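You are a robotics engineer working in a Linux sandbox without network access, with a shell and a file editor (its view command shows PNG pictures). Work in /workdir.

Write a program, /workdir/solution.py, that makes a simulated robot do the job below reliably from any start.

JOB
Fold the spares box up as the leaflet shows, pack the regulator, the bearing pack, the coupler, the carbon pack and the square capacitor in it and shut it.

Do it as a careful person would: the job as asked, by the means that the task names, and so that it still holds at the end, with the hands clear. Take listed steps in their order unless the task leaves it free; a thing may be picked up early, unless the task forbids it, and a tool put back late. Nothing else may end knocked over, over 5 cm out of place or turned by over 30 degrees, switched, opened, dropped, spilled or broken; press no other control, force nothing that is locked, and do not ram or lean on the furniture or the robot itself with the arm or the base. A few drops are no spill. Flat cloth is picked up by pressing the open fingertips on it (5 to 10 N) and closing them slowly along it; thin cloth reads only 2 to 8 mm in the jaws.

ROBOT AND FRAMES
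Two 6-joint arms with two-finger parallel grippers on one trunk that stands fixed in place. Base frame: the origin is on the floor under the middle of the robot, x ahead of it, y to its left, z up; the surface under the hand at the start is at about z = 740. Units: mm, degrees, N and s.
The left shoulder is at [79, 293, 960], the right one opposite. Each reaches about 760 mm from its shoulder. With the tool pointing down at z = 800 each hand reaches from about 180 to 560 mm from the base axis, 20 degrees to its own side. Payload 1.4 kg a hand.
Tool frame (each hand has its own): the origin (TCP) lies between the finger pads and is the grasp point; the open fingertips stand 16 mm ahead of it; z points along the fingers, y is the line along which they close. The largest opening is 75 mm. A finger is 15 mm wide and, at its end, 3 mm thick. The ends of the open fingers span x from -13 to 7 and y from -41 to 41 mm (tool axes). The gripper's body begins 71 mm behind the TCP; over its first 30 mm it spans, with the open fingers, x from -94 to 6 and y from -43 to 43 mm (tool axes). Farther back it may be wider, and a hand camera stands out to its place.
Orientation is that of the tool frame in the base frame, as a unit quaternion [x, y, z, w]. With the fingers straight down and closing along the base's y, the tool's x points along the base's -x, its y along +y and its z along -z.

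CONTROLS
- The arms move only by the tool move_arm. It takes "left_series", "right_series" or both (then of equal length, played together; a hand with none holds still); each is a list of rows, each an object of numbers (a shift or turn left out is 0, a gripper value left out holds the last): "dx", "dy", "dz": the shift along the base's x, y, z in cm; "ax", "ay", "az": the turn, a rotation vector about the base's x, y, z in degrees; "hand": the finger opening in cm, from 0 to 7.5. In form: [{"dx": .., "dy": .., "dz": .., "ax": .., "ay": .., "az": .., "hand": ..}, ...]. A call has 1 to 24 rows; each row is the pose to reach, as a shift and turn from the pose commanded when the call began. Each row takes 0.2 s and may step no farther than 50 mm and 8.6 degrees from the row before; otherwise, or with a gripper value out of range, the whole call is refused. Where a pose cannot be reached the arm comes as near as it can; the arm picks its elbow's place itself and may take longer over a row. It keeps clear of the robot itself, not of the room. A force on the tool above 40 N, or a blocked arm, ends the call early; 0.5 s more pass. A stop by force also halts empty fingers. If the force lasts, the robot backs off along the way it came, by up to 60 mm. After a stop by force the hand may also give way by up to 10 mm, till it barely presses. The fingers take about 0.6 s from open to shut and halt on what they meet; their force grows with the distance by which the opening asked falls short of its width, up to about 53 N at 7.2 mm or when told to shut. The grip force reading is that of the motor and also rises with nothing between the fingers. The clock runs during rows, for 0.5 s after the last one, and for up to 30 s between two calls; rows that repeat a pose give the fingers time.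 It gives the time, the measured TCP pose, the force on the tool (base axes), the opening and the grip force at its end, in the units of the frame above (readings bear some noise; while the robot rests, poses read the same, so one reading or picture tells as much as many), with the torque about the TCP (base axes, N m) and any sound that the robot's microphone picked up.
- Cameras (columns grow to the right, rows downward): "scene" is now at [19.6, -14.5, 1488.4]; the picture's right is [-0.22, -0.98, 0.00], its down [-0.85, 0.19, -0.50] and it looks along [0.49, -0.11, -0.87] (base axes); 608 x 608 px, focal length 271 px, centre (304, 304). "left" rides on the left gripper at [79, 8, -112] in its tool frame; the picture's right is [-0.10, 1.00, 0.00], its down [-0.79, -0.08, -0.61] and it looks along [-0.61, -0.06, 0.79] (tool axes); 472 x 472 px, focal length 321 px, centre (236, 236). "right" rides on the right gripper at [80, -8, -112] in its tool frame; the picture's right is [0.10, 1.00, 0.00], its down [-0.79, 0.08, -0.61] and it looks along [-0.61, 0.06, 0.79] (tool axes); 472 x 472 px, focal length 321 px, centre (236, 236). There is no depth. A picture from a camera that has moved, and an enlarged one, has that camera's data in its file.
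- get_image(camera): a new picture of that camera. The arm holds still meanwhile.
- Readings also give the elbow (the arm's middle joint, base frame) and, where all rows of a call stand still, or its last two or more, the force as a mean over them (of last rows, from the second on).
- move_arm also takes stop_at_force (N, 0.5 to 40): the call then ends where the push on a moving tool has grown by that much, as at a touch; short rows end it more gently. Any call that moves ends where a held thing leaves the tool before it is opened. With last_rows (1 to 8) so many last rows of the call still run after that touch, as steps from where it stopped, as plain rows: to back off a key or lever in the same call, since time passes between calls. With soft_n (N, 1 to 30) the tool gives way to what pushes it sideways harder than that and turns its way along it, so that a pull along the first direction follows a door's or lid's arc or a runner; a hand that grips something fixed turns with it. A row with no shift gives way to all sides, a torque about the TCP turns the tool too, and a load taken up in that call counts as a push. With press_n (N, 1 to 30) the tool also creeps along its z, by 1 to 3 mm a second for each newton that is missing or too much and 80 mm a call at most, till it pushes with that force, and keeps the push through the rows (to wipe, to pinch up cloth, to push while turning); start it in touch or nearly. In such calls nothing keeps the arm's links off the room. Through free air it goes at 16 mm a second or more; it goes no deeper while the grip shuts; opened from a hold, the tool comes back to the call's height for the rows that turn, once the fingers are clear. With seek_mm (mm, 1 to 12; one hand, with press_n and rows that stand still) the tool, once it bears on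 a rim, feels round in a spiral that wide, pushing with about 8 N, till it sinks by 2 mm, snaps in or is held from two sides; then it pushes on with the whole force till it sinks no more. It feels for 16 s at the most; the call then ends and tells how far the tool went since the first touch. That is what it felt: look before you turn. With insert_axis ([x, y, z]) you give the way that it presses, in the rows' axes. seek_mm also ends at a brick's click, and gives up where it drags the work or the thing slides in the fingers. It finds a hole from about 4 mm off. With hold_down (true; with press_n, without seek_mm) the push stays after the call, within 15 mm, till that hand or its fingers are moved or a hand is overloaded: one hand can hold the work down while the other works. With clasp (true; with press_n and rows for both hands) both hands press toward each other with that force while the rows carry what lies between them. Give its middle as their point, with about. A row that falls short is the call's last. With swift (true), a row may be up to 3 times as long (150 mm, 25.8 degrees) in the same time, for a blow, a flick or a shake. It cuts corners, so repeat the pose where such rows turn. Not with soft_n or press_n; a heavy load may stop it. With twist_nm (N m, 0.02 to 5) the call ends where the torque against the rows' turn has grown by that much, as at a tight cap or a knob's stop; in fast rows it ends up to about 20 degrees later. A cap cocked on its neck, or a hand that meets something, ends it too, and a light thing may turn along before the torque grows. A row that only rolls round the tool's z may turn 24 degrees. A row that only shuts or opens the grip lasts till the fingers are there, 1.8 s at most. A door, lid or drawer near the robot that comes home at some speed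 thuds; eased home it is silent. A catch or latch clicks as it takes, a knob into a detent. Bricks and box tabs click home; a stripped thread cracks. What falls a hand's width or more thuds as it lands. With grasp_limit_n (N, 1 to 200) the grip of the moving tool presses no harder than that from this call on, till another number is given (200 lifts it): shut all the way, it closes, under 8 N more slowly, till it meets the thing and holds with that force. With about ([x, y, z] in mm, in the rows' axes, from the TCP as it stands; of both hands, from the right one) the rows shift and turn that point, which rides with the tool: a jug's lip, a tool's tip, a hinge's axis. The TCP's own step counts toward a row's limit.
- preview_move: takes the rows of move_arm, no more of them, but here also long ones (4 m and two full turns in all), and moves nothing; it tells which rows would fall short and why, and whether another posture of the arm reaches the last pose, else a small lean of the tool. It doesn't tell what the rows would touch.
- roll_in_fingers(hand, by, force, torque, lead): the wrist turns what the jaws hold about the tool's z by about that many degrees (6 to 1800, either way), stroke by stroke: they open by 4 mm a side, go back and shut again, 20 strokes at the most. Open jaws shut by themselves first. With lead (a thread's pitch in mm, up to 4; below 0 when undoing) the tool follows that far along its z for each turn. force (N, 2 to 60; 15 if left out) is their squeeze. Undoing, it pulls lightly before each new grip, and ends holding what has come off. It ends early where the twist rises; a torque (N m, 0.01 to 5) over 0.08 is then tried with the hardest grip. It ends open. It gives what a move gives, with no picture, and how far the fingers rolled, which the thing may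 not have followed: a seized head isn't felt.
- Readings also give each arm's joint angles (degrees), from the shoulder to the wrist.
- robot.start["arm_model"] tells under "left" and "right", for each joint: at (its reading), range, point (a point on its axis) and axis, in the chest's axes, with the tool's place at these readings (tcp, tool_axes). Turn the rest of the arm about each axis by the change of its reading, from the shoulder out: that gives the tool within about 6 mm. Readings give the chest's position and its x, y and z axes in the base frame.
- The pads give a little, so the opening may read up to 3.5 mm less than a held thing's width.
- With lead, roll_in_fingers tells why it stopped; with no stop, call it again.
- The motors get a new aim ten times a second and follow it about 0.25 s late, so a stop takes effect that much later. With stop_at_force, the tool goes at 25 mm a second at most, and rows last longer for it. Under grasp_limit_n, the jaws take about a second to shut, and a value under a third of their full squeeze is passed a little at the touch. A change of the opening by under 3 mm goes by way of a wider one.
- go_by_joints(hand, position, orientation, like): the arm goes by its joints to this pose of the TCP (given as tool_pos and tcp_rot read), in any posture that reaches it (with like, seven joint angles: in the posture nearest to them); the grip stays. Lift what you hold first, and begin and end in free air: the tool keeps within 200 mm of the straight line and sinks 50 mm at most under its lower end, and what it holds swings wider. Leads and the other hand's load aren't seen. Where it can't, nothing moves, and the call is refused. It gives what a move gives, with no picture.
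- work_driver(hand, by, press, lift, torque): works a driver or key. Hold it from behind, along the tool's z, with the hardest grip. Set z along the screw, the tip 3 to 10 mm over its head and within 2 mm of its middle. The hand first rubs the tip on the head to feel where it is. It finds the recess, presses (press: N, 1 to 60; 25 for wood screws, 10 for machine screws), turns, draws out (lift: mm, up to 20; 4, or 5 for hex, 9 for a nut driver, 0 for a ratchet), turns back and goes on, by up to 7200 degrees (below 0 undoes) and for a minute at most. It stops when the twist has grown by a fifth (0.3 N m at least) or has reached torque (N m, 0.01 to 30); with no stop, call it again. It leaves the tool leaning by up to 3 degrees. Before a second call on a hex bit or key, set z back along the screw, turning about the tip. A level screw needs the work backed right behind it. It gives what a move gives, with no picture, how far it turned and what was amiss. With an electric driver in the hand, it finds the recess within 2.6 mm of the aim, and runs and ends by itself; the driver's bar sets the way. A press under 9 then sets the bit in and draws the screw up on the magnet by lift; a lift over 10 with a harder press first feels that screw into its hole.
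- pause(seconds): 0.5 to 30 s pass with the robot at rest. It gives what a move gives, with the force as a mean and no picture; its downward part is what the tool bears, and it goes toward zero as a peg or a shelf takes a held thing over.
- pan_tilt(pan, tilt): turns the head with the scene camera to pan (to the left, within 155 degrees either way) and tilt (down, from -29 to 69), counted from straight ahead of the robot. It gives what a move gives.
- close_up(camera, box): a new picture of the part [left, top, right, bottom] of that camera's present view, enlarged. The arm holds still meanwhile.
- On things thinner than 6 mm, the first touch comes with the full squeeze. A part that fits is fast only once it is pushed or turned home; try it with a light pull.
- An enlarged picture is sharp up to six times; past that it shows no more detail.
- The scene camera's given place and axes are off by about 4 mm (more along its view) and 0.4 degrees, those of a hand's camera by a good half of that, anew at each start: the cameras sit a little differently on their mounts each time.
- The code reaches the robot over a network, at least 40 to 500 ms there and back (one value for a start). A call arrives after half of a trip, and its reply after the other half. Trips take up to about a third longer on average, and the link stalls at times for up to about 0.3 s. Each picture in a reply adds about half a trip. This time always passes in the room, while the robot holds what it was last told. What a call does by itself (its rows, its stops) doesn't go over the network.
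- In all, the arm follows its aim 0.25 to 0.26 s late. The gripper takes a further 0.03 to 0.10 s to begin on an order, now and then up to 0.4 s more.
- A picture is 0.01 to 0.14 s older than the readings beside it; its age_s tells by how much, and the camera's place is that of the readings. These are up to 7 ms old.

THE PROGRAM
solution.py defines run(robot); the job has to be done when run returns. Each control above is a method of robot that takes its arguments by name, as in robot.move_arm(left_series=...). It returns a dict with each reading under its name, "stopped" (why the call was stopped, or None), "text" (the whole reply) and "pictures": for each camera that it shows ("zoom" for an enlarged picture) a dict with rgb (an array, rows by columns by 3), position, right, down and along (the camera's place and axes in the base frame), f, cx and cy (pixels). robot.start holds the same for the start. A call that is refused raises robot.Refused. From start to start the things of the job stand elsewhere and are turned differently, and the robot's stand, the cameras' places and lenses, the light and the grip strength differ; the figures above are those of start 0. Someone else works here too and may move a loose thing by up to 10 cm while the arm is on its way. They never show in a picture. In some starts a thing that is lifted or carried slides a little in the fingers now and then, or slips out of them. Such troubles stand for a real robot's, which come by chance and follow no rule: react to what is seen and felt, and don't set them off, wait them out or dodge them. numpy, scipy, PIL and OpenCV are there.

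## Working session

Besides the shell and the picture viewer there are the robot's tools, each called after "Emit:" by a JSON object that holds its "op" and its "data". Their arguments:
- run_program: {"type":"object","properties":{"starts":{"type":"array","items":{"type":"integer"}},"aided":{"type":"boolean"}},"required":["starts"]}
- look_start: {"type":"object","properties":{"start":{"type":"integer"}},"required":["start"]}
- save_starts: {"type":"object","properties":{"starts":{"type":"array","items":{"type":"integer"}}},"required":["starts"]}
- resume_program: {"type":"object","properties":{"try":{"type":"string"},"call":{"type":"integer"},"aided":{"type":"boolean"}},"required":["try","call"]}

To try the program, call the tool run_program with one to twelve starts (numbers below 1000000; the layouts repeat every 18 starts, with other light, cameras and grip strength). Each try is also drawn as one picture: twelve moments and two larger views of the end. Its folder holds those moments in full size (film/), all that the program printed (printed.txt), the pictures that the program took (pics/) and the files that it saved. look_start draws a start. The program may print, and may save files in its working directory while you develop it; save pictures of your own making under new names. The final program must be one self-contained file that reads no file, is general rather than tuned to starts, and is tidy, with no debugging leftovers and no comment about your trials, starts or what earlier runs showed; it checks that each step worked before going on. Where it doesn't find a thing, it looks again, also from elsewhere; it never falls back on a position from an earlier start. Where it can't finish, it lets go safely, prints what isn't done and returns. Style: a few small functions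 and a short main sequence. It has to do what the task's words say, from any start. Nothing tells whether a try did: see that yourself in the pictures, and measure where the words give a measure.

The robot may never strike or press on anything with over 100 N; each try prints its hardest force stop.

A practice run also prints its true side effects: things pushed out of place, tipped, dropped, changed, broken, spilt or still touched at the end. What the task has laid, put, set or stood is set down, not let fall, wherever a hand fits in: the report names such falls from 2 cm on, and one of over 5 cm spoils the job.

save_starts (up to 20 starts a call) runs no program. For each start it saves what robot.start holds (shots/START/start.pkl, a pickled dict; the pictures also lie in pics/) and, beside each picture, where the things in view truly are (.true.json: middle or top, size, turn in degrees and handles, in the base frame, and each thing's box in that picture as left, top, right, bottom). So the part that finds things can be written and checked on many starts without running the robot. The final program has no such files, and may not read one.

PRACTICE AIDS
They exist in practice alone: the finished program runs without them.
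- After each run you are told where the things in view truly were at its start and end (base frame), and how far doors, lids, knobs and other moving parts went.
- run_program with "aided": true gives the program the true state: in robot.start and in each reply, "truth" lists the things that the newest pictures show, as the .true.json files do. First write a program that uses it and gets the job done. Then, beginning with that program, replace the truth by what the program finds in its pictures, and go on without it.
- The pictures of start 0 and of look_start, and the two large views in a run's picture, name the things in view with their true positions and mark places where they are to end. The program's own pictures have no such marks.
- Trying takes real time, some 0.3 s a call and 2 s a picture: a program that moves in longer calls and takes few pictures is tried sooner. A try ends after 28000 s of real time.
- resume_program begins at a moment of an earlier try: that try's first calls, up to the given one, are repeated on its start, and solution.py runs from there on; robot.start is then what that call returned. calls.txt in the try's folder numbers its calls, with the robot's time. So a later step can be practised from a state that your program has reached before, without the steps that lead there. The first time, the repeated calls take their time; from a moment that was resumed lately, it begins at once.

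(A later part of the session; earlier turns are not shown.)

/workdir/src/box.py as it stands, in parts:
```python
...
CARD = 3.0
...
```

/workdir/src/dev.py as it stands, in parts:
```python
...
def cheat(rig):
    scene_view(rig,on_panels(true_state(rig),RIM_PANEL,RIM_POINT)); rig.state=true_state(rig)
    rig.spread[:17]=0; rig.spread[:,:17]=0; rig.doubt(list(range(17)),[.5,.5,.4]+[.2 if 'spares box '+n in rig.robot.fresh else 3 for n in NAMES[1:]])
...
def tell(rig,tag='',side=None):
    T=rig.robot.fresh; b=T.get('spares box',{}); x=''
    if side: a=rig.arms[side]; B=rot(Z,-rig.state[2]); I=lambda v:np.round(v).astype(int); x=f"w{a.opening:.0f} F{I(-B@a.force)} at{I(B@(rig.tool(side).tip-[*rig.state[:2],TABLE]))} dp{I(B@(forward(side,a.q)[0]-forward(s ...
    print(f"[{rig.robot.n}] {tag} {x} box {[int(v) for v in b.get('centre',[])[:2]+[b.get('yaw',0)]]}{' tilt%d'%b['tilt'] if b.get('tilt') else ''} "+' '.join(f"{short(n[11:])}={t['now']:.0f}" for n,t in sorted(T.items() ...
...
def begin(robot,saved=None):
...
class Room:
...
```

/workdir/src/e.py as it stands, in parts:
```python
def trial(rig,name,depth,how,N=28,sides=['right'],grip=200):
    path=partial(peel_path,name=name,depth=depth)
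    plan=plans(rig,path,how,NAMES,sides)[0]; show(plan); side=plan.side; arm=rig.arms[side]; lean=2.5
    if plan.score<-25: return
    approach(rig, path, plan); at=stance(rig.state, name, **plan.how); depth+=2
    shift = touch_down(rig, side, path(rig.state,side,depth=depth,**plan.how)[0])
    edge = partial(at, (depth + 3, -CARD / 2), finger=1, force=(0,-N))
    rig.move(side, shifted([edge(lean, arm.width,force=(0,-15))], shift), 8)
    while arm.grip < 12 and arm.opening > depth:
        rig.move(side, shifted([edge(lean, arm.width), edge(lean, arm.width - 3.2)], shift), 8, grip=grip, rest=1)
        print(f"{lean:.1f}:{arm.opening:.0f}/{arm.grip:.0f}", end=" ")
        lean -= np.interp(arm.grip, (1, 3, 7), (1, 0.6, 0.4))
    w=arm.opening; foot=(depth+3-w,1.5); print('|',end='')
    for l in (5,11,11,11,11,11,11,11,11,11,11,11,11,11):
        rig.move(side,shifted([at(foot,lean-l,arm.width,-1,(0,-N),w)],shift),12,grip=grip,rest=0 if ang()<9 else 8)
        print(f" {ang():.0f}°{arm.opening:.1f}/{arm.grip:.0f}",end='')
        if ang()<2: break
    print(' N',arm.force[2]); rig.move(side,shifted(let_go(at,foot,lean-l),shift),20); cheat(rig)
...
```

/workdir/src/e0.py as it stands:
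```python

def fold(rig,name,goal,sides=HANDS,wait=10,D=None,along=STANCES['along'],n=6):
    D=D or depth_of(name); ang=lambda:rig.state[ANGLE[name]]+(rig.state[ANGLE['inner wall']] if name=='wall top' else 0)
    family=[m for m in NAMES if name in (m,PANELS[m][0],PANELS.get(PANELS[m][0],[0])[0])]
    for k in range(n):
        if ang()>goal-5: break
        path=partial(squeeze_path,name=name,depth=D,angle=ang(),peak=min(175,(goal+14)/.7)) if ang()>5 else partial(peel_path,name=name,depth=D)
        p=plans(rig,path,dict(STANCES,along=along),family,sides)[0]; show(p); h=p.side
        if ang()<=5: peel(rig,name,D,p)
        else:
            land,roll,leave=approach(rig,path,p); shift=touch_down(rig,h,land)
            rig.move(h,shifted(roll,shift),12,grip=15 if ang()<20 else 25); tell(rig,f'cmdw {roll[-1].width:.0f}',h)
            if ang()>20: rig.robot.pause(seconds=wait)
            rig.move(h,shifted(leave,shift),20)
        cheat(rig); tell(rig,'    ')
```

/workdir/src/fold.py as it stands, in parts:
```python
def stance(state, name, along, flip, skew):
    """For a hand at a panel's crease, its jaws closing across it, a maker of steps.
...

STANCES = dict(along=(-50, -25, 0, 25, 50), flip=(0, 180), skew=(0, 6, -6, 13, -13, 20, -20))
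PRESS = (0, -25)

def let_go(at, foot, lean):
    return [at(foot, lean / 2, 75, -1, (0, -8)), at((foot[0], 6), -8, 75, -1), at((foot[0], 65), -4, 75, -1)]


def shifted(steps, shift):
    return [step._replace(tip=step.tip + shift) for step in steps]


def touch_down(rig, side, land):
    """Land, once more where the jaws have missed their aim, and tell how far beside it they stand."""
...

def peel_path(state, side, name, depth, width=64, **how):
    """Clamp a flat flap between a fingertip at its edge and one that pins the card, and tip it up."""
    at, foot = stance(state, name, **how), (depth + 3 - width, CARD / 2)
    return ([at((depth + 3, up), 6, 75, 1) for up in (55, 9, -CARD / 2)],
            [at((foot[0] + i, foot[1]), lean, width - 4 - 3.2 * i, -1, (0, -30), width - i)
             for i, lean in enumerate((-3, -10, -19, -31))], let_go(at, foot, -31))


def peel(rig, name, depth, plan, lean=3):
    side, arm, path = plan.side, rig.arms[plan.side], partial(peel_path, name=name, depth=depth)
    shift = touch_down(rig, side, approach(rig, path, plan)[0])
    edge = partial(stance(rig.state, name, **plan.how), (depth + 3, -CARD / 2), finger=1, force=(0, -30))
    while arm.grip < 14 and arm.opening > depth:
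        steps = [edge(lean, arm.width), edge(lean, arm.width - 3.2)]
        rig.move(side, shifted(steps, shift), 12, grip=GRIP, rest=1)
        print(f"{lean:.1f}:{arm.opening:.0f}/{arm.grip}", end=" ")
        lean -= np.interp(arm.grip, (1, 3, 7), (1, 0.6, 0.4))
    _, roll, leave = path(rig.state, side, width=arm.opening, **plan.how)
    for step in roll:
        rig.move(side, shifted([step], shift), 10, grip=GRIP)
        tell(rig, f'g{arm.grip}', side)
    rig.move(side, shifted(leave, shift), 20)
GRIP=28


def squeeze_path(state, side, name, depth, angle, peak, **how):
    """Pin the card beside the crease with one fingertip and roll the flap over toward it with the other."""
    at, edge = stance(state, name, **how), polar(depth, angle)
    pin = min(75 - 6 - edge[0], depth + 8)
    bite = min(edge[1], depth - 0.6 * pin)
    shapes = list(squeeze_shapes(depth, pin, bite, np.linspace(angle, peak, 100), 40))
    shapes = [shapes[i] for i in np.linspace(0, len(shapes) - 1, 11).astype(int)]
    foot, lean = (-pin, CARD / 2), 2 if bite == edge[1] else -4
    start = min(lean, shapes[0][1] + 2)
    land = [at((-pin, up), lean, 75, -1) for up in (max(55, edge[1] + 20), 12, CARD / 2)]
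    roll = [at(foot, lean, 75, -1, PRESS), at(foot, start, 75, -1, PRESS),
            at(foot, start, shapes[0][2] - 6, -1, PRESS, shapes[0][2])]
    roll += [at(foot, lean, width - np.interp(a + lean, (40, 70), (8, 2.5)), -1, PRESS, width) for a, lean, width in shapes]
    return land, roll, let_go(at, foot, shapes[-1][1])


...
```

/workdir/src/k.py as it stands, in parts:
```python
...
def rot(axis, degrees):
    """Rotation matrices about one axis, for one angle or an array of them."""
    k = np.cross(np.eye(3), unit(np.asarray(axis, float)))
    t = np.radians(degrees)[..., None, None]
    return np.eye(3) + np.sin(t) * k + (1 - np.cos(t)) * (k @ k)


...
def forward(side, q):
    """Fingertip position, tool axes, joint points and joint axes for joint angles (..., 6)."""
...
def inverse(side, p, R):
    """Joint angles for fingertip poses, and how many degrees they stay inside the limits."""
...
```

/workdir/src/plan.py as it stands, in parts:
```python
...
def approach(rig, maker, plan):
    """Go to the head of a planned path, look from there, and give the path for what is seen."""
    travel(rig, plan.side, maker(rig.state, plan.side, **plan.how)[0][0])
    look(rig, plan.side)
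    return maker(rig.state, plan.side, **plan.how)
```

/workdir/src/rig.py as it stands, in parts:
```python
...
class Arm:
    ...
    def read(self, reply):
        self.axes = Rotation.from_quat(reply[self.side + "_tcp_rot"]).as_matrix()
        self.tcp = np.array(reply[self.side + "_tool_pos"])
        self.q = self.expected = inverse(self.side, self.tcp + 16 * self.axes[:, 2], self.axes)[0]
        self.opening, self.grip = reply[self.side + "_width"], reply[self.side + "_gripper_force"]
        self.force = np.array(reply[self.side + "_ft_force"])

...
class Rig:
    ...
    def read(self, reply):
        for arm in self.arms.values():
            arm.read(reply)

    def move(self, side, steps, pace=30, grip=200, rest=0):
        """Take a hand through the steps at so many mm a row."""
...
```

Emit:
{"op": "resume_program", "data": {"try": "027_start12", "call": 141, "aided": true}}

```text
start 12: the program crashed; ended at 450 s after 9 calls; force stops 0; side effects: spares box front is still touched; spares box inner is still touched; picture: runs/035_start12/film.png
truly, at the start (base frame, mm): spares box middle [421.0, -156.0, 741.0], turned 153.0 degrees; regulator middle [669.0, -109.0, 756.0], turned -48.0 degrees; spares box inside top [420.0, -157.0, 743.0], turned 153.0 degrees; bearing pack middle [592.0, 174.0, 749.0], turned 11.0 degrees; coupler middle [712.0, -67.0, 750.0], turned 134.0 degrees; carbon pack middle [556.0, 54.0, 750.0], turned 9.0 degrees; square capacitor middle [629.0, 18.0, 757.0], turned -178.0 degrees; spares box back wall middle [373.0, -250.0, 741.0], turned to -0.0 degrees (shut 90.0, open 0.0); spares box left back ear middle [476.0, -302.0, 741.0], turned to 0.0 degrees (shut 90.0, open 0.0); spares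 box lid middle [327.0, -339.0, 741.0], turned to 0.0 degrees (shut 90.0, open 0.0); spares box right back ear middle [270.0, -197.0, 741.0], turned to 0.0 degrees (shut 90.0, open 0.0); spares box left side middle [524.0, -209.0, 741.0], turned to 0.0 degrees (shut 90.0, open 0.0); spares box right side middle [318.0, -103.0, 741.0], turned to 0.0 degrees (shut 90.0, open 0.0); spares box left lid wing middle [419.0, -390.0, 741.0], turned to 0.0 degrees (shut 90.0, open 0.0); spares box right lid wing middle [232.0, -294.0, 741.0], turned to 0.0 degrees (shut 90.0, open 0.0); spares box front wall middle [469.0, -62.0, 741.0], turned to -0.0 degrees (shut 90.0, open 0.0)
truly, at the end (base frame, mm): spares box middle [335.0, -164.0, 742.0], turned 125.0 degrees; regulator middle [669.0, -109.0, 756.0], turned -48.0 degrees; spares box inside top [334.0, -165.0, 743.0], turned 125.0 degrees; bearing pack middle [592.0, 174.0, 749.0], turned 11.0 degrees; coupler middle [712.0, -67.0, 750.0], turned 134.0 degrees; carbon pack middle [556.0, 54.0, 750.0], turned 9.0 degrees; square capacitor middle [629.0, 18.0, 757.0], turned -178.0 degrees; spares box inner wall middle [465.0, -71.0, 742.0], turned to 0.3 degrees (shut 90.0, open 0.0); spares box wall top middle [443.0, -87.0, 741.0], turned to 1.4 degrees (shut 90.0, open 0.0); spares box front wall middle [421.0, -103.0, 741.0], turned to -0.1 degrees (shut 90.0, open 0.0); spares box right front ear middle [367.0, -60.0, 769.0], turned to 73.2 degrees (shut 90.0, open 0.0); spares box left front ear middle [444.0, -168.0, 768.0], turned to 73.2 degrees (shut 90.0, open 0.0); spares box right side middle [280.0, -88.0, 766.0], turned to 83.3 degrees (shut 90.0, open 0.0); spares box left side middle [389.0, -241.0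, 766.0], turned to 84.5 degrees (shut 90.0, open 0.0); spares box right back ear middle [223.0, -159.0, 768.0], turned to 69.7 degrees (shut 90.0, open 0.0); spares box left back ear middle [303.0, -271.0, 768.0], turned to 69.0 degrees (shut 90.0, open 0.0)
truly, parts that move: spares box back wall turns from 90 (shut) to 0 (open) degrees: -0 at the start, -0 to -0 on the way, -0 at the end; spares box left back ear turns from 90 (shut) to 0 (open) degrees: 0 at the start, 0 to 69.1 on the way, 69 at the end; spares box lid turns from 90 (shut) to 0 (open) degrees: 0 at the start, 0 to 0 on the way, 0 at the end; spares box right back ear turns from 90 (shut) to 0 (open) degrees: 0 at the start, 0 to 69.7 on the way, 69.7 at the end; spares box left side turns from 90 (shut) to 0 (open) degrees: 0 at the start, 0 to 84.5 on the way, 84.5 at the end; spares box right side turns from 90 (shut) to 0 (open) degrees: 0 at the start, 0 to 83.3 on the way, 83.3 at the end; spares box left lid wing turns from 90 (shut) to 0 (open) degrees: 0 at the start, 0 to 0 on the way, 0 at the end; spares box right lid wing turns from 90 (shut) to 0 (open) degrees: 0 at the start, 0 to 0 on the way, 0 at the end
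right 20 along=0 flip=180 skew=0
miss -0.4 2.5:71/0 1.5:68/0 0.5:67/11 0.1:65/13 |Traceback (most recent call last):
  File "<frozen runpy>", line 203, in _run_module_as_main
  File "<frozen runpy>", line 88, in _run_code
  File "solution.py", line 852, in run
    trial(rig,name,depth,dict(along=(0,),flip=(180,),skew=(sk,)))
    ~~~~~^^^^^^^^^^^^^^^^^^^^^^^^^^^^^^^^^^^^^^^^^^^^^^^^^^^^^^^^
  File "solution.py", line 843, in trial
    rig.move(side,shifted([at(foot,lean-l,arm.width,-1,(0,-N),w)],shift),12,grip=grip,rest=0 if ang()<9 else 8)
                                                                                                ^^^
NameError: name 'ang' is not defined. Did you mean: 'any'?
```

```bash
cd /workdir && cat > tools/chk.py <<'EOF'
import dis,runpy,builtins,sys,types
f=sys.argv[1] if len(sys.argv)>1 else 'solution.py'
g=runpy.run_path(f); used=set()
def walk(c):
    for i in dis.get_instructions(c):
        if i.opname in('LOAD_GLOBAL','LOAD_NAME','LOAD_ATTR'): used.add(i.argval)
        if i.opname=='LOAD_GLOBAL' and i.argval not in g and not hasattr(builtins,i.argval): print('UNDEFINED',i.argval,'in',c.co_name)
    for k in c.co_consts:
        if isinstance(k,types.CodeType): walk(k)
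walk(compile(open(f).read(),f,'exec'))
if len(sys.argv)>2: print('unused',[k for k in g if k not in used and not k.startswith('_')])
EOF
cat > b.sh <<'EOF'
cd /workdir; cat src/k.py src/box.py src/rig.py src/see.py src/plan.py src/fold.py src/push.py src/dev.py src/e0.py src/e.py > solution.py; python3 tools/chk.py
EOF
sed -i "s/^    rig.move(side, shifted(\[edge(lean, arm.width,force/    ang=lambda:sum(true_state(rig)[ANGLE[n]] for n in [name]+['inner wall']*(name=='wall top'))\n&/" src/e.py; sh b.sh
```

```text
(no output)
```

Emit:
{"op": "resume_program", "data": {"try": "027_start12", "call": 141, "aided": true}}

```text
start 12: the program ran to its end; ended at 665 s after 110 calls; force stops 0; side effects: none; picture: runs/036_start12/film.png
truly, at the start (base frame, mm): spares box middle [421.0, -156.0, 741.0], turned 153.0 degrees; regulator middle [669.0, -109.0, 756.0], turned -48.0 degrees; spares box inside top [420.0, -157.0, 743.0], turned 153.0 degrees; bearing pack middle [592.0, 174.0, 749.0], turned 11.0 degrees; coupler middle [712.0, -67.0, 750.0], turned 134.0 degrees; carbon pack middle [556.0, 54.0, 750.0], turned 9.0 degrees; square capacitor middle [629.0, 18.0, 757.0], turned -178.0 degrees; spares box back wall middle [373.0, -250.0, 741.0], turned to -0.0 degrees (shut 90.0, open 0.0); spares box left back ear middle [476.0, -302.0, 741.0], turned to 0.0 degrees (shut 90.0, open 0.0); spares box lid middle [327.0, -339.0, 741.0], turned to 0.0 degrees (shut 90.0, open 0.0); spares box right back ear middle [270.0, -197.0, 741.0], turned to 0.0 degrees (shut 90.0, open 0.0); spares box left side middle [524.0, -209.0, 741.0], turned to 0.0 degrees (shut 90.0, open 0.0); spares box right side middle [318.0, -103.0, 741.0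], turned to 0.0 degrees (shut 90.0, open 0.0); spares box left lid wing middle [419.0, -390.0, 741.0], turned to 0.0 degrees (shut 90.0, open 0.0); spares box right lid wing middle [232.0, -294.0, 741.0], turned to 0.0 degrees (shut 90.0, open 0.0); spares box front wall middle [469.0, -62.0, 741.0], turned to -0.0 degrees (shut 90.0, open 0.0)
truly, at the end (base frame, mm): spares box middle [337.0, -163.0, 742.0], turned 126.0 degrees; regulator middle [669.0, -109.0, 756.0], turned -48.0 degrees; bearing pack middle [592.0, 174.0, 749.0], turned 11.0 degrees; coupler middle [712.0, -67.0, 750.0], turned 134.0 degrees; carbon pack middle [556.0, 54.0, 750.0], turned 9.0 degrees; square capacitor middle [629.0, 18.0, 757.0], turned -178.0 degrees; spares box inner wall middle [467.0, -70.0, 742.0], turned to 0.1 degrees (shut 90.0, open 0.0); spares box wall top middle [445.0, -86.0, 742.0], turned to 0.7 degrees (shut 90.0, open 0.0); spares box front wall middle [423.0, -102.0, 742.0], turned to -0.0 degrees (shut 90.0, open 0.0); spares box right front ear middle [368.0, -59.0, 769.0], turned to 73.5 degrees (shut 90.0, open 0.0); spares box left front ear middle [446.0, -167.0, 768.0], turned to 72.8 degrees (shut 90.0, open 0.0); spares box right side middle [282.0, -87.0, 766.0], turned to 83.4 degrees (shut 90.0, open 0.0); spares box left side middle [391.0, -240.0, 766.0], turned to 84.2 degrees (shut 90.0, open 0.0); spares box right back ear middle [225.0, -158.0, 768.0], turned to 69.4 degrees (shut 90.0, open 0.0); spares box back wall middle [251.0, -225.0, 741.0], turned to 0.0 degrees (shut 90.0, open 0.0); spares box lid middle [169.0, -283.0, 741.0], turned to 0.0 degrees (shut 90.0, open 0.0)
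truly, parts that move: spares box back wall turns from 90 (shut) to 0 (open) degrees: -0 at the start, -0 to -0 on the way, 0 at the end; spares box left back ear turns from 90 (shut) to 0 (open) degrees: 0 at the start, 0 to 69.1 on the way, 68.7 at the end; spares box lid turns from 90 (shut) to 0 (open) degrees: 0 at the start, 0 to 0 on the way, 0 at the end; spares box right back ear turns from 90 (shut) to 0 (open) degrees: 0 at the start, 0 to 69.7 on the way, 69.4 at the end; spares box left side turns from 90 (shut) to 0 (open) degrees: 0 at the start, 0 to 84.5 on the way, 84.2 at the end; spares box right side turns from 90 (shut) to 0 (open) degrees: 0 at the start, 0 to 83.4 on the way, 83.4 at the end; spares box left lid wing turns from 90 (shut) to 0 (open) degrees: 0 at the start, 0 to 0 on the way, 0 at the end; spares box right lid wing turns from 90 (shut) to 0 (open) degrees: 0 at the start, 0 to 0 on the way, 0 at the end
right 20 along=0 flip=180 skew=0
miss -0.1 2.5:72/0 1.5:70/8 1.1:69/17 | 10°68.4/15 2°64.5/0 N 16.5
right 12 along=0 flip=180 skew=20
miss 1.1 2.5:71/0 1.5:69/6 1.0:67/7 0.6:65/14 | 11°65.0/12 19°64.2/9 19°64.0/7 19°64.0/7 19°64.0/7 19°63.7/7 19°63.7/7 19°63.7/7 19°63.7/6 19°63.7/7 19°63.7/6 19°63.7/6 19°63.7/6 19°63.7/6 N 15.4
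right 12 along=0 flip=180 skew=-20
miss 0.4 2.5:72/0 1.5:70/7 1.1:66/4 0.5:64/13 | 9°64.2/10 16°63.7/8 16°63.7/8 16°63.7/8 17°63.4/8 17°63.4/7 17°63.4/7 17°63.4/7 17°63.4/7 17°63.4/6 17°63.4/8 17°63.4/7 16°63.4/7 17°63.4/7 N 15.4
right -6 along=0 flip=180 skew=33
miss 0.5 2.5:71/0 1.5:69/7 1.1:68/13 | 8°67.1/9 16°66.6/5 17°66.6/5 17°66.6/5 17°66.6/6 16°66.6/5 16°66.6/5 16°66.3/5 16°66.3/5 16°66.3/5 16°66.3/5 16°66.3/5 16°66.3/4 16°66.3/5 N 17.7
right 7 along=0 flip=180 skew=-33
miss -0.3 2.5:72/0 1.5:70/6 1.1:67/5 0.6:63/7 0.2:61/10 -0.2:58/10 -0.6:55/11 | 8°54.3/11 15°54.1/9 15°53.8/9 15°53.8/8 15°53.8/8 15°53.8/8 15°53.8/8 15°53.8/8 15°53.8/8 15°53.8/7 15°53.8/8 15°53.8/7 15°53.8/6 16°53.8/7 N 15.4
```

```bash
cd /workdir
cat tools/l.py; cat > tools/tips.py <<'EOF'
import sys,json,glob,numpy as np
exec(open('/workdir/src/k.py').read())
np.set_printoptions(precision=1,suppress=True,linewidth=200)
run,a,b,h=sys.argv[1],int(sys.argv[2]),int(sys.argv[3]),sys.argv[4]
for l in open(glob.glob(f'/workdir/runs/{run}*/log.jsonl')[0]):
    d=json.loads(l)
    if a<=d['n']<=b and d['call'] in('move_arm','pause'):
        R=Rotation.from_quat(d[h+'_tcp_rot']).as_matrix(); q=inverse(h,np.array(d[h+'_tool_pos'])+16*R[:,2],R)[0]
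        s=np.array(d['state']); e=s[17:23] if h=='left' else s[23:29]; A=d['arms'][h]; B=rot(Z,-s[2]); o=np.r_[s[:2],740]
        p,R=forward(h,q+e)[:2]; g,G=forward(h,np.array(A['goal'])+e)[:2]; w=d[h+'_width']
        print(d['n'],'tips',B@(p+R[:,1]*w/2-o),B@(p-R[:,1]*w/2-o),'y-slope %.1f goal %.1f'%(np.degrees(np.arcsin(R[2,1])),np.degrees(np.arcsin(G[2,1]))),'w',w,'g',d[h+'_gripper_force'],'F',B@d[h+'_ft_force'],'told-q',np.array(A['told'])-q)
EOF
python3 tools/tips.py 036 154 164 right
```

```text
import sys,json,glob,numpy as np
a=sys.argv[1:]; run=glob.glob(f'/workdir/runs/{a[0]}*')[0]
for l in open(run+'/log.jsonl'):
    d=json.loads(l)
    if int(a[1])<=d['n']<=int(a[2]):
        print(d['n'],d['call'],d.get('clock'),*[[int(v) for v in d[h+k]] for h in a[3:] for k in('_tool_pos','_ft_force') if h+k in d],' '.join(''.join(w[0] for w in t['name'][11:].split())+f"={t['now']:.1f}" for t in sorted(d.get('truth',[]),key=lambda t:t['name']) if abs(t.get('now',0))>1.5))
154 tips [  -0.5 -111.3   67.2] [  -0.3 -185.9   59.8] y-slope 5.7 goal 6.0 w 74.9 g 0.0 F [ 3.1 14.1  0.5] told-q [-0.3  2.1 -1.7  1.4 -0.9 -0.6]
156 tips [  -0.2 -112.4   10.2] [  -0.5 -186.8    2.3] y-slope 6.1 goal 6.0 w 74.9 g 0.1 F [0.2 0.4 4.9] told-q [-0.2  2.1  0.4 -1.  -0.6  0.8]
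157 tips [  -1.3 -111.7    4. ] [  -1.  -186.6    1.1] y-slope 2.2 goal 2.5 w 74.9 g 0.0 F [-0.3 -7.8 12.2] told-q [-0.2  3.1  2.4 -2.1  0.7 -0.6]
158 tips [  -0.4 -111.6   -1.3] [   0.  -182.6   -6.1] y-slope 3.8 goal 2.5 w 71.2 g 0.1 F [ 1.1  8.3 26.8] told-q [ 0.1  9.1  3.7 -2.6  2.3  0.9]
159 tips [  -0.4 -111.2   -2.7] [  -0.1 -180.5   -6.6] y-slope 3.3 goal 1.5 w 69.4 g 5.8 F [ 0.3  4.2 26.7] told-q [-0.1  9.3  3.3 -2.   1.8  0.9]
160 tips [  -0.5 -113.6   -3.1] [  -0.5 -180.    -7. ] y-slope 3.3 goal 1.1 w 66.6 g 6.8 F [ 1.9  4.3 27.8] told-q [-0.1  8.9  4.  -2.4  1.8  0.8]
161 tips [  -0.3 -114.5   -3.5] [  -0.5 -179.7   -6.9] y-slope 3.0 goal 0.6 w 65.3 g 14.5 F [ 1.1  1.8 28.3] told-q [-0.1  9.2  3.5 -1.9  1.9  0.5]
162 tips [  -0.8 -115.2    1. ] [  -0.9 -180.1    4.7] y-slope -3.3 goal -4.8 w 65.0 g 12.5 F [ 1.4 -9.  21. ] told-q [-0.6  6.   4.6  0.6  1.3 -0.7]
163 tips [  -0.5 -114.5    1.1] [  -0.7 -177.9   11.2] y-slope -9.0 goal -10.8 w 64.2 g 8.7 F [ 0.5 -7.9 17.8] told-q [-0.6  4.9  4.4  3.1  1.2 -0.3]
164 tips [  -0.9 -117.5    2.8] [  -1.1 -180.6   13.4] y-slope -9.5 goal -10.8 w 64.0 g 7.1 F [ 2.5  0.2 14.9] told-q [-0.6  5.   2.5  3.3  1.3 -0.2]
```

```bash
cd /workdir && python3 - <<'EOF'
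s=open('src/fold.py').read()
a=s.index('def peel_path'); b=s.index('def squeeze_path')
s=s[:a]+'''def peel_path(state, side, name, depth, width=64, **how):
    """Clamp a flat flap between a pad's corner at its edge and a fingertip that pins the card, and tip it up."""
    at, foot = stance(state, name, **how), (depth + 3 - width, CARD / 2)
    return ([at((depth + 5, up), 6, 75, 1) for up in (55, 9, -CARD / 2)],
            [at(foot, lean, width - less, -1, PRESS, width) for lean, less in ((-3, 3.3), (-7, 7), (-20, 8), (-36, 11))],
            let_go(at, foot, -36))


def peel(rig, name, depth, plan, lean=2.5):
    side, arm, path = plan.side, rig.arms[plan.side], partial(peel_path, name=name, depth=depth)
    shift = touch_down(rig, side, approach(rig, path, plan)[0])
    edge = partial(stance(rig.state, name, **plan.how), (depth + 5, -CARD / 2), finger=1, force=PRESS)
    while arm.grip < 9 and arm.opening > depth + 6:
        rig.move(side, shifted([edge(lean, arm.width), edge(lean, arm.width - 3.2)], shift), 8, rest=1)
        print(f"{lean:.1f}:{arm.opening:.0f}/{arm.grip:.0f}", end=" ")
        lean -= np.interp(arm.grip, (1, 3, 7), (1, 0.6, 0.4))
    _, roll, leave = path(rig.state, side, width=arm.opening, **plan.how)
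    for step in roll:
        rig.move(side, shifted([step], shift), 10, grip=GRIP)
        tell(rig, f'g{arm.grip}', side)
    rig.move(side, shifted(leave, shift), 20)
GRIP=11


'''+s[b:]
s=s.replace("skew=(0, 6, -6, 13, -13, 20, -20))","skew=(0, 6, -6, 13, -13, 20, -20))\nPEELS = dict(STANCES, skew=(21, -21, 27, -27))")
open('src/fold.py','w').write(s)
s=open('src/e0.py').read()
s=s.replace("dict(STANCES,along=along)","dict(STANCES if ang()>15 else PEELS,along=along)")
open('src/e0.py','w').write(s)
EOF
cat > src/e.py <<'EOF'
def run(robot):
    rig=begin(robot,('027',141)); rig.room=Room(625,(615,-35),(690,380))
    try:
        cheat(rig); tell(rig); fold(rig,'wall top',70,D=53.4,along=(0,),n=4)
    except Trouble as e: print(e)
EOF
sh b.sh
```

```text
(no output)
```

Emit:
{"op": "resume_program", "data": {"try": "027_start12", "call": 141, "aided": true}}

```text
start 12: the program ran to its end; ended at 535 s after 52 calls; force stops 0; side effects: none; picture: runs/037_start12/film.png
truly, at the start (base frame, mm): spares box middle [421.0, -156.0, 741.0], turned 153.0 degrees; regulator middle [669.0, -109.0, 756.0], turned -48.0 degrees; spares box inside top [420.0, -157.0, 743.0], turned 153.0 degrees; bearing pack middle [592.0, 174.0, 749.0], turned 11.0 degrees; coupler middle [712.0, -67.0, 750.0], turned 134.0 degrees; carbon pack middle [556.0, 54.0, 750.0], turned 9.0 degrees; square capacitor middle [629.0, 18.0, 757.0], turned -178.0 degrees; spares box back wall middle [373.0, -250.0, 741.0], turned to -0.0 degrees (shut 90.0, open 0.0); spares box left back ear middle [476.0, -302.0, 741.0], turned to 0.0 degrees (shut 90.0, open 0.0); spares box lid middle [327.0, -339.0, 741.0], turned to 0.0 degrees (shut 90.0, open 0.0);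 spares box right back ear middle [270.0, -197.0, 741.0], turned to 0.0 degrees (shut 90.0, open 0.0); spares box left side middle [524.0, -209.0, 741.0], turned to 0.0 degrees (shut 90.0, open 0.0); spares box right side middle [318.0, -103.0, 741.0], turned to 0.0 degrees (shut 90.0, open 0.0); spares box left lid wing middle [419.0, -390.0, 741.0], turned to 0.0 degrees (shut 90.0, open 0.0); spares box right lid wing middle [232.0, -294.0, 741.0], turned to 0.0 degrees (shut 90.0, open 0.0); spares box front wall middle [469.0, -62.0, 741.0], turned to -0.0 degrees (shut 90.0, open 0.0)
truly, at the end (base frame, mm): spares box middle [334.0, -164.0, 742.0], turned 126.0 degrees; regulator middle [669.0, -109.0, 756.0], turned -48.0 degrees; spares box inside top [333.0, -165.0, 743.0], turned 126.0 degrees; bearing pack middle [592.0, 174.0, 749.0], turned 11.0 degrees; coupler middle [712.0, -67.0, 750.0], turned 134.0 degrees; carbon pack middle [556.0, 54.0, 750.0], turned 9.0 degrees; square capacitor middle [629.0, 18.0, 757.0], turned -178.0 degrees; spares box inner wall middle [464.0, -71.0, 743.0], turned to -0.1 degrees (shut 90.0, open 0.0); spares box wall top middle [443.0, -87.0, 742.0], turned to 2.1 degrees (shut 90.0, open 0.0); spares box front wall middle [420.0, -103.0, 742.0], turned to -0.0 degrees (shut 90.0, open 0.0); spares box right front ear middle [366.0, -60.0, 769.0], turned to 72.9 degrees (shut 90.0, open 0.0); spares box left front ear middle [443.0, -167.0, 768.0], turned to 72.9 degrees (shut 90.0, open 0.0); spares box right side middle [279.0, -88.0, 766.0], turned to 83.3 degrees (shut 90.0, open 0.0); spares box left side middle [389.0, -241.0, 766.0], turned to 84.4 degrees (shut 90.0, open 0.0); spares box right back ear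 middle [223.0, -159.0, 768.0], turned to 69.5 degrees (shut 90.0, open 0.0); spares box left back ear middle [303.0, -272.0, 768.0], turned to 68.8 degrees (shut 90.0, open 0.0)
truly, parts that move: spares box back wall turns from 90 (shut) to 0 (open) degrees: -0 at the start, -0 to -0 on the way, -0 at the end; spares box left back ear turns from 90 (shut) to 0 (open) degrees: 0 at the start, 0 to 69.1 on the way, 68.8 at the end; spares box lid turns from 90 (shut) to 0 (open) degrees: 0 at the start, 0 to 0 on the way, 0 at the end; spares box right back ear turns from 90 (shut) to 0 (open) degrees: 0 at the start, 0 to 69.7 on the way, 69.5 at the end; spares box left side turns from 90 (shut) to 0 (open) degrees: 0 at the start, 0 to 84.5 on the way, 84.4 at the end; spares box right side turns from 90 (shut) to 0 (open) degrees: 0 at the start, 0 to 83.3 on the way, 83.3 at the end; spares box left lid wing turns from 90 (shut) to 0 (open) degrees: 0 at the start, 0 to 0 on the way, 0 at the end; spares box right lid wing turns from 90 (shut) to 0 (open) degrees: 0 at the start, 0 to 0 on the way, 0 at the end
[142]   box [333, -165, 125] lbe=69 lfe=73 ls=84 rbe=70 rfe=73 rs=83
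right 12 along=0 flip=0 skew=-21
miss -0.0 2.5:71/0 1.5:69/3 0.9:67/6 0.5:64/10 [151] g8.9 w63 F[ -2   9 -20] at[   0 -149    3] dp[ 1  5 -4] box [335, -165, 125] iw=3 wt=4
[152] g6.7 w63 F[ -2   9 -18] at[   1 -148    5] dp[ 1  6 -4] box [335, -165, 125] iw=6 wt=7
[153] g0.0 w58 F[ -2   6 -12] at[   0 -148   13] dp[ 1  4 -3] box [334, -165, 125] iw=0 wt=1
[154] g0.0 w54 F[ 1  7 -5] at[   1 -143   18] dp[ 1  5 -6] box [334, -165, 125] 
[156]       box [334, -165, 125] 
right 12 along=0 flip=0 skew=-21
miss -0.2 2.5:71/0 1.5:69/6 1.0:67/11 [163] g9.8 w67 F[  1   9 -21] at[   1 -148    3] dp[ 0  4 -3] box [336, -164, 125] iw=4 wt=4
[164] g7.2 w67 F[ -1   9 -18] at[   1 -147    6] dp[ 0  5 -3] box [336, -164, 125] iw=6 wt=7
[165] g0.0 w62 F[  0   8 -11] at[   0 -146   13] dp[ 0  5 -4] box [335, -164, 125] iw=-0 wt=0
[166] g0.0 w58 F[ 0  7 -5] at[   1 -141   19] dp[ 0  5 -6] box [335, -164, 125] 
[168]       box [335, -164, 125] 
right 12 along=0 flip=0 skew=-21
miss -1.4 2.5:74/0 1.5:69/0 0.5:67/13 [175] g12.4 w67 F[ -1   8 -21] at[   1 -147    4] dp[ 0  4 -3] box [336, -164, 125] iw=4 wt=4
[176] g9.7 w67 F[  0   9 -18] at[   1 -146    6] dp[ 0  5 -3] box [336, -164, 125] iw=6 wt=7
[177] g5.2 w63 F[ -1   7 -12] at[   1 -145   13] dp[ 0  4 -4] box [336, -164, 125] iw=14 wt=16
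[178] g0.1 w58 F[ 0  6 -7] at[   1 -140   19] dp[ 0  5 -6] box [333, -165, 126] iw=-1 wt=1
[180]       box [333, -165, 126] 
right 12 along=0 flip=0 skew=-21
miss -1.9 miss 1.8 2.5:71/0 1.5:69/2 0.6:67/10 [188] g9.1 w67 F[ -1   8 -20] at[   1 -148    3] dp[ 1  6 -4] box [335, -164, 126] iw=2 wt=5
[189] g6.5 w67 F[ -1   8 -19] at[   1 -147    6] dp[ 1  7 -3] box [335, -164, 126] iw=5 wt=8
[190] g0.1 w62 F[  0   6 -12] at[   1 -147   13] dp[ 2  5 -3] box [334, -165, 126] iw=-0 wt=2
[191] g0.1 w58 F[ 1  5 -7] at[   1 -143   20] dp[ 1  5 -5] box [334, -165, 126] 
[193]       box [334, -164, 126]
```

```bash
cd /workdir && sed -i "s/'told-q',np.array(A\['told'\])-q)/'told-q',np.array(A['told'])-q,'q',q.round(),'load',np.array(A['load']),'way',np.array(A['way']))/" tools/tips.py && python3 tools/tips.py 037 172 178 right | cut -c1-330
```

```text
172 tips [   1.9 -184.6   -0.7] [   2.  -110.6    3.9] y-slope -3.6 goal -2.5 w 74.1 g 0.0 F [-0.2  8.6 25.4] told-q [-0.   8.8  3.3 -1.3 -3.1 -0.3] q [ 33.  56. -17.  54.  22.  89.] load [ 0.   7.8  3.9 -1.3 -3.5  0.3] way [ 0.1  1.  -1.   1.   0.1 -0.5]
173 tips [   1.8 -183.5   -0.9] [   1.8 -114.7    2.2] y-slope -2.5 goal -1.5 w 68.9 g 0.0 F [ 1.1  2.6 27.1] told-q [-0.   8.9  3.3 -0.5 -2.2 -0.7] q [ 33.  55. -16.  53.  22.  88.] load [ 0.   7.8  4.  -0.6 -3.5  0.2] way [-0.   1.  -1.   1.   1.  -0.9]
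174 tips [   2.8 -182.    -1.1] [   2.5 -114.7    1.6] y-slope -2.3 goal -0.5 w 67.3 g 13.0 F [ 0.1  3.  27.1] told-q [-0.1  8.8  3.6 -0.7 -2.3 -0.6] q [ 33.  55. -15.  52.  22.  88.] load [ 0.   7.9  4.   0.  -3.5  0.1] way [ 0.   1.  -1.   1.   1.  -0.9]
175 tips [   0.8 -180.     5.1] [   0.8 -113.     2.3] y-slope 2.4 goal 3.0 w 67.1 g 12.4 F [ 0.8 -8.  20.8] told-q [-0.4  6.2  4.2  1.5 -2.9 -0.6] q [32. 50. -5. 43. 22. 88.] load [ 0.   7.8  4.2  2.3 -3.4 -0.3] way [-1.  -1.   1.  -1.   0.4 -0.4]
176 tips [   0.7 -178.8    9.1] [   0.7 -112.4    2.3] y-slope 5.9 goal 7.0 w 66.8 g 9.7 F [ 0.3 -9.3 18.1] told-q [-0.4  5.1  4.7  2.7 -3.5 -1. ] q [32. 47.  1. 37. 22. 88.] load [ 0.   7.   4.   4.4 -3.  -0.7] way [-1.  -1.   1.  -1.  -0.4 -0.4]
177 tips [   0.6 -174.2   23.3] [   0.5 -114.8    2.7] y-slope 19.1 goal 20.0 w 62.9 g 5.2 F [ 0.9 -7.  11.9] told-q [-0.2  3.5  3.7  7.2 -2.6 -2.1] q [32. 37. 20. 13. 21. 88.] load [ 0.   5.1  3.2  8.6 -1.8 -1.4] way [-1. -1.  1. -1. -1. -1.]
178 tips [   0.5 -163.7   35.8] [   0.8 -116.     2.7] y-slope 34.7 goal 36.0 w 58.0 g 0.1 F [ 0.4 -6.5  7.3] told-q [-0.2  2.2  3.5  9.2 -1.7 -1.1] q [ 31.  32.  39. -16.  19.  88.] load [ 0.   3.9  2.6 11.2 -1.  -1.9] way [-1. -1.  1. -1. -1.  1.]
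```

```bash
cd /workdir && sed -i 's/((-3, 3.3), (-7, 7), (-20, 8), (-36, 11))/((-3, 7), (-7, 14), (-20, 18), (-28, 22), (-36, 26))/; s/^GRIP=11/GRIP=9/' src/fold.py && sh b.sh
```

```text
(no output)
```

Emit:
{"op": "resume_program", "data": {"try": "027_start12", "call": 141, "aided": true}}

```text
start 12: the program ran to its end; ended at 497 s after 30 calls; force stops 0; side effects: none; picture: runs/038_start12/film.png
truly, at the start (base frame, mm): spares box middle [421.0, -156.0, 741.0], turned 153.0 degrees; regulator middle [669.0, -109.0, 756.0], turned -48.0 degrees; spares box inside top [420.0, -157.0, 743.0], turned 153.0 degrees; bearing pack middle [592.0, 174.0, 749.0], turned 11.0 degrees; coupler middle [712.0, -67.0, 750.0], turned 134.0 degrees; carbon pack middle [556.0, 54.0, 750.0], turned 9.0 degrees; square capacitor middle [629.0, 18.0, 757.0], turned -178.0 degrees; spares box back wall middle [373.0, -250.0, 741.0], turned to -0.0 degrees (shut 90.0, open 0.0); spares box left back ear middle [476.0, -302.0, 741.0], turned to 0.0 degrees (shut 90.0, open 0.0); spares box lid middle [327.0, -339.0, 741.0], turned to 0.0 degrees (shut 90.0, open 0.0); spares box right back ear middle [270.0, -197.0, 741.0], turned to 0.0 degrees (shut 90.0, open 0.0); spares box left side middle [524.0, -209.0, 741.0], turned to 0.0 degrees (shut 90.0, open 0.0); spares box right side middle [318.0, -103.0, 741.0], turned to 0.0 degrees (shut 90.0, open 0.0); spares box left lid wing middle [419.0, -390.0, 741.0], turned to 0.0 degrees (shut 90.0, open 0.0); spares box right lid wing middle [232.0, -294.0, 741.0], turned to 0.0 degrees (shut 90.0, open 0.0); spares box front wall middle [469.0, -62.0, 741.0], turned to -0.0 degrees (shut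 90.0, open 0.0)
truly, at the end (base frame, mm): spares box middle [333.0, -165.0, 742.0], turned 126.0 degrees; regulator middle [669.0, -109.0, 756.0], turned -48.0 degrees; spares box inside top [332.0, -166.0, 743.0], turned 126.0 degrees; bearing pack middle [592.0, 174.0, 749.0], turned 11.0 degrees; coupler middle [712.0, -67.0, 750.0], turned 134.0 degrees; carbon pack middle [556.0, 54.0, 750.0], turned 9.0 degrees; square capacitor middle [629.0, 18.0, 757.0], turned -178.0 degrees; spares box inner wall middle [463.0, -72.0, 744.0], turned to -1.2 degrees (shut 90.0, open 0.0); spares box wall top middle [441.0, -88.0, 742.0], turned to 6.3 degrees (shut 90.0, open 0.0); spares box front wall middle [419.0, -104.0, 742.0], turned to -0.0 degrees (shut 90.0, open 0.0); spares box right front ear middle [365.0, -61.0, 769.0], turned to 73.1 degrees (shut 90.0, open 0.0); spares box left front ear middle [442.0, -169.0, 768.0], turned to 73.0 degrees (shut 90.0, open 0.0); spares box right side middle [278.0, -89.0, 766.0], turned to 83.3 degrees (shut 90.0, open 0.0); spares box left side middle [388.0, -242.0, 766.0], turned to 84.4 degrees (shut 90.0, open 0.0); spares box right back ear middle [222.0, -160.0, 768.0], turned to 69.6 degrees (shut 90.0, open 0.0); spares box left back ear middle [302.0, -273.0, 768.0], turned to 68.9 degrees (shut 90.0, open 0.0)
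truly, parts that move: spares box back wall turns from 90 (shut) to 0 (open) degrees: -0 at the start, -0 to -0 on the way, -0 at the end; spares box left back ear turns from 90 (shut) to 0 (open) degrees: 0 at the start, 0 to 69.1 on the way, 68.9 at the end; spares box lid turns from 90 (shut) to 0 (open) degrees: 0 at the start, 0 to 0 on the way, 0 at the end; spares box right back ear turns from 90 (shut) to 0 (open) degrees: 0 at the start, 0 to 69.7 on the way, 69.6 at the end; spares box left side turns from 90 (shut) to 0 (open) degrees: 0 at the start, 0 to 84.5 on the way, 84.4 at the end; spares box right side turns from 90 (shut) to 0 (open) degrees: 0 at the start, 0 to 83.3 on the way, 83.3 at the end; spares box left lid wing turns from 90 (shut) to 0 (open) degrees: 0 at the start, 0 to 0 on the way, 0 at the end; spares box right lid wing turns from 90 (shut) to 0 (open) degrees: 0 at the start, 0 to 0 on the way, 0 at the end
[142]   box [333, -165, 125] lbe=69 lfe=73 ls=84 rbe=70 rfe=73 rs=83
right 12 along=0 flip=0 skew=-21
miss -1.1 2.5:71/0 1.5:69/5 1.0:67/12 [150] g10.9 w67 F[ -2   8 -21] at[   0 -147    3] dp[ 2  4 -4] box [335, -165, 125] iw=4 wt=4
[151] g8.6 w67 F[ -1   8 -18] at[   0 -146    6] dp[ 2  5 -4] box [335, -165, 125] iw=7 wt=7
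[152] g0.0 w50 F[ -2   6 -12] at[   0 -142   11] dp[ 2  8 -5] box [334, -165, 126] iw=-0 wt=0
[153] g0.0 w47 F[-2  7 -9] at[   0 -139   14] dp[ 1  8 -7] box [334, -165, 126] 
[154] g0.0 w43 F[ 0  7 -4] at[   0 -136   15] dp[ 2  9 -9] box [334, -165, 126] 
[156]       box [334, -165, 126] 
right 12 along=0 flip=0 skew=-21
miss -1.1 2.5:71/0 1.5:69/5 1.0:67/12 [163] g10.3 w67 F[ -1  10 -20] at[   1 -147    3] dp[ 2  4 -4] box [335, -164, 126] iw=4 wt=4
[164] g8.8 w67 F[ -2   8 -18] at[   1 -146    5] dp[ 1  5 -4] box [335, -164, 126] iw=6 wt=7
[165] g5.2 w65 F[ -1   7 -12] at[   1 -144   13] dp[ 1  5 -4] box [335, -164, 126] iw=14 wt=17
[166] g0.0 w47 F[ 0  7 -7] at[   1 -139   14] dp[ 2  8 -7] box [332, -166, 126] iw=-1 wt=6
[167] g0.0 w42 F[ 0  7 -5] at[   1 -136   15] dp[  2   9 -10] box [332, -166, 126] 
[169]       box [333, -165, 126] 
left 12 along=0 flip=0 skew=-21
the left arm was stopped: : row 4 (row 4: the arm would meet the other arm; short by 32.0 mm and 3.0 degrees)
right_tool_pos:
```

```bash
cd /workdir && sed -i 's/^GRIP=9/GRIP=11/; s/shifted(\[step\], shift), 10, grip=GRIP/shifted([step], shift), 5, grip=GRIP/' src/fold.py && sed -i "s/fold(rig,'wall top',70,D=53.4,along=(0,),n=4)/fold(rig,'wall top',70,['right'],D=53.4,along=(0,),n=5)/" src/e.py && sed -i 's/ang()>5 else/ang()>3.5 else/; s/ang()<=5/ang()<=3.5/' src/e0.py && python3 - <<'EOF'
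s=open('/workdir/src/fold.py').read()
s=s.replace("((-3, 7), (-7, 14), (-20, 18), (-28, 22), (-36, 26))","((-3, 7), (-9, 14), (-15, 14), (-21, 14), (-27, 18), (-33, 18))")
open('/workdir/src/fold.py','w').write(s)
EOF
sh b.sh
```

```text
(no output)
```

Emit:
{"op": "resume_program", "data": {"try": "027_start12", "call": 141, "aided": true}}

```text
start 12: the program ran to its end; ended at 575 s after 73 calls; force stops 0; side effects: none; picture: runs/039_start12/film.png
truly, at the start (base frame, mm): spares box middle [421.0, -156.0, 741.0], turned 153.0 degrees; regulator middle [669.0, -109.0, 756.0], turned -48.0 degrees; spares box inside top [420.0, -157.0, 743.0], turned 153.0 degrees; bearing pack middle [592.0, 174.0, 749.0], turned 11.0 degrees; coupler middle [712.0, -67.0, 750.0], turned 134.0 degrees; carbon pack middle [556.0, 54.0, 750.0], turned 9.0 degrees; square capacitor middle [629.0, 18.0, 757.0], turned -178.0 degrees; spares box back wall middle [373.0, -250.0, 741.0], turned to -0.0 degrees (shut 90.0, open 0.0); spares box left back ear middle [476.0, -302.0, 741.0], turned to 0.0 degrees (shut 90.0, open 0.0); spares box lid middle [327.0, -339.0, 741.0], turned to 0.0 degrees (shut 90.0, open 0.0); spares box right back ear middle [270.0, -197.0, 741.0], turned to 0.0 degrees (shut 90.0, open 0.0); spares box left side middle [524.0, -209.0, 741.0], turned to 0.0 degrees (shut 90.0, open 0.0); spares box right side middle [318.0, -103.0, 741.0], turned to 0.0 degrees (shut 90.0, open 0.0); spares box left lid wing middle [419.0, -390.0, 741.0], turned to 0.0 degrees (shut 90.0, open 0.0); spares box right lid wing middle [232.0, -294.0, 741.0], turned to 0.0 degrees (shut 90.0, open 0.0); spares box front wall middle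 [469.0, -62.0, 741.0], turned to -0.0 degrees (shut 90.0, open 0.0)
truly, at the end (base frame, mm): spares box middle [317.0, -174.0, 742.0], turned 126.0 degrees; regulator middle [669.0, -109.0, 756.0], turned -48.0 degrees; spares box inside top [315.0, -175.0, 743.0], turned 126.0 degrees; bearing pack middle [592.0, 174.0, 749.0], turned 11.0 degrees; coupler middle [712.0, -67.0, 750.0], turned 134.0 degrees; carbon pack middle [556.0, 54.0, 750.0], turned 9.0 degrees; square capacitor middle [629.0, 18.0, 757.0], turned -178.0 degrees; spares box inner wall middle [446.0, -80.0, 744.0], turned to -0.7 degrees (shut 90.0, open 0.0); spares box wall top middle [424.0, -96.0, 742.0], turned to 5.3 degrees (shut 90.0, open 0.0); spares box front wall middle [402.0, -112.0, 742.0], turned to -0.1 degrees (shut 90.0, open 0.0); spares box right front ear middle [348.0, -69.0, 769.0], turned to 72.7 degrees (shut 90.0, open 0.0); spares box left front ear middle [426.0, -177.0, 768.0], turned to 72.7 degrees (shut 90.0, open 0.0); spares box right side middle [261.0, -98.0, 766.0], turned to 83.2 degrees (shut 90.0, open 0.0); spares box left side middle [372.0, -250.0, 766.0], turned to 84.3 degrees (shut 90.0, open 0.0); spares box right back ear middle [205.0, -170.0, 768.0], turned to 69.4 degrees (shut 90.0, open 0.0); spares box left back ear middle [286.0, -282.0, 768.0], turned to 68.6 degrees (shut 90.0, open 0.0)
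truly, parts that move: spares box back wall turns from 90 (shut) to 0 (open) degrees: -0 at the start, -0 to -0 on the way, -0 at the end; spares box left back ear turns from 90 (shut) to 0 (open) degrees: 0 at the start, 0 to 69.1 on the way, 68.6 at the end; spares box lid turns from 90 (shut) to 0 (open) degrees: 0 at the start, 0 to 0 on the way, 0 at the end; spares box right back ear turns from 90 (shut) to 0 (open) degrees: 0 at the start, 0 to 69.7 on the way, 69.4 at the end; spares box left side turns from 90 (shut) to 0 (open) degrees: 0 at the start, 0 to 84.5 on the way, 84.3 at the end; spares box right side turns from 90 (shut) to 0 (open) degrees: 0 at the start, 0 to 83.3 on the way, 83.2 at the end; spares box left lid wing turns from 90 (shut) to 0 (open) degrees: 0 at the start, 0 to 0 on the way, 0 at the end; spares box right lid wing turns from 90 (shut) to 0 (open) degrees: 0 at the start, 0 to 0 on the way, 0 at the end
65] g10.4 w67 F[ -1   9 -20] at[   1 -148    3] dp[ 2  3 -3] box [335, -164, 126] iw=4 wt=4
[166] g7.1 w66 F[  0   8 -16] at[   1 -146    7] dp[ 2  5 -4] box [335, -164, 126] iw=8 wt=8
[167] g0.1 w54 F[ -1   8 -14] at[   1 -143    9] dp[ 2  8 -5] box [334, -165, 126] iw=-0 wt=1
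[168] g0.1 w53 F[  0   7 -12] at[   1 -143   12] dp[ 2  7 -5] box [334, -165, 126] 
[169] g0.0 w49 F[ 0  6 -9] at[   1 -140   14] dp[ 1  7 -6] box [334, -165, 126] 
[170] g0.0 w49 F[-1  7 -8] at[   1 -139   16] dp[ 1  7 -7] box [334, -165, 126] 
[172]       box [334, -165, 126] 
right 12 along=0 flip=0 skew=-21
miss -0.9 2.5:71/0 1.5:69/3 0.9:67/10 [179] g9.3 w67 F[  1   8 -20] at[   1 -147    3] dp[ 1  4 -3] box [334, -165, 126] iw=4 wt=4
[180] g9.0 w64 F[ -1   7 -17] at[   1 -146    7] dp[ 1  5 -3] box [334, -165, 126] iw=8 wt=8
[181] g0.1 w53 F[ -1   7 -14] at[   1 -145    9] dp[ 1  5 -5] box [333, -166, 126] iw=-0 wt=1
[182] g0.1 w53 F[  0   7 -11] at[   1 -145   12] dp[ 1  4 -5] box [333, -166, 126] 
[183] g0.0 w49 F[ 0  7 -8] at[   0 -143   14] dp[ 1  5 -6] box [333, -166, 126] 
[184] g0.2 w49 F[-1  7 -6] at[   1 -141   16] dp[ 1  5 -7] box [333, -166, 126] 
[186]       box [333, -166, 126] 
right 12 along=0 flip=0 skew=-21
miss -0.7 2.5:71/0 1.5:69/7 1.1:68/11 [193] g10.2 w67 F[ -1   7 -21] at[   0 -148    4] dp[ 0  4 -3] box [334, -165, 126] iw=4 wt=4
[194] g7.4 w67 F[ -1   9 -18] at[   0 -146    7] dp[ 0  5 -3] box [334, -165, 126] iw=8 wt=8
[195] g6.9 w65 F[  0   8 -14] at[   0 -145   11] dp[ 0  5 -3] box [334, -165, 126] iw=12 wt=13
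[196] g5.3 w60 F[  0   9 -12] at[   0 -147   13] dp[ 0  3 -4] box [334, -165, 126] iw=14 wt=17
[197] g4.7 w52 F[ 0  9 -7] at[   1 -145   15] dp[ 1  3 -6] box [328, -168, 126] wt=19
[198] g0.0 w51 F[ 0  8 -5] at[   1 -141   17] dp[ 1  5 -7] box [325, -169, 126] iw=-1 wt=5
[200]       box [325, -169, 126] 
right 12 along=0 flip=0 skew=-21
miss -0.9 2.5:71/0 1.5:69/5 1.0:68/12 [207] g11.2 w67 F[ -1   8 -21] at[   0 -148    4] dp[-1  4 -3] box [327, -169, 126] iw=2 wt=9
[208] g8.6 w67 F[ -1   8 -17] at[   0 -146    7] dp[ 0  5 -4] box [327, -169, 126] iw=6 wt=14
[209] g2.5 w56 F[ -1   5 -13] at[   0 -149   11] dp[ 0  1 -3] box [325, -169, 126] iw=9 wt=17
[210] g1.5 w54 F[ 1  8 -9] at[   1 -147   12] dp[ 0  3 -6] box [323, -170, 126] iw=10 wt=19
[211] g0.0 w49 F[ 0  8 -7] at[   1 -145   13] dp[ 0  3 -7] box [320, -172, 126] iw=-1 wt=5
[212] g0.1 w49 F[ 0  8 -5] at[   1 -140   15] dp[ 1  5 -8] box [317, -174, 126] 
[214]       box [317, -174, 126]
```

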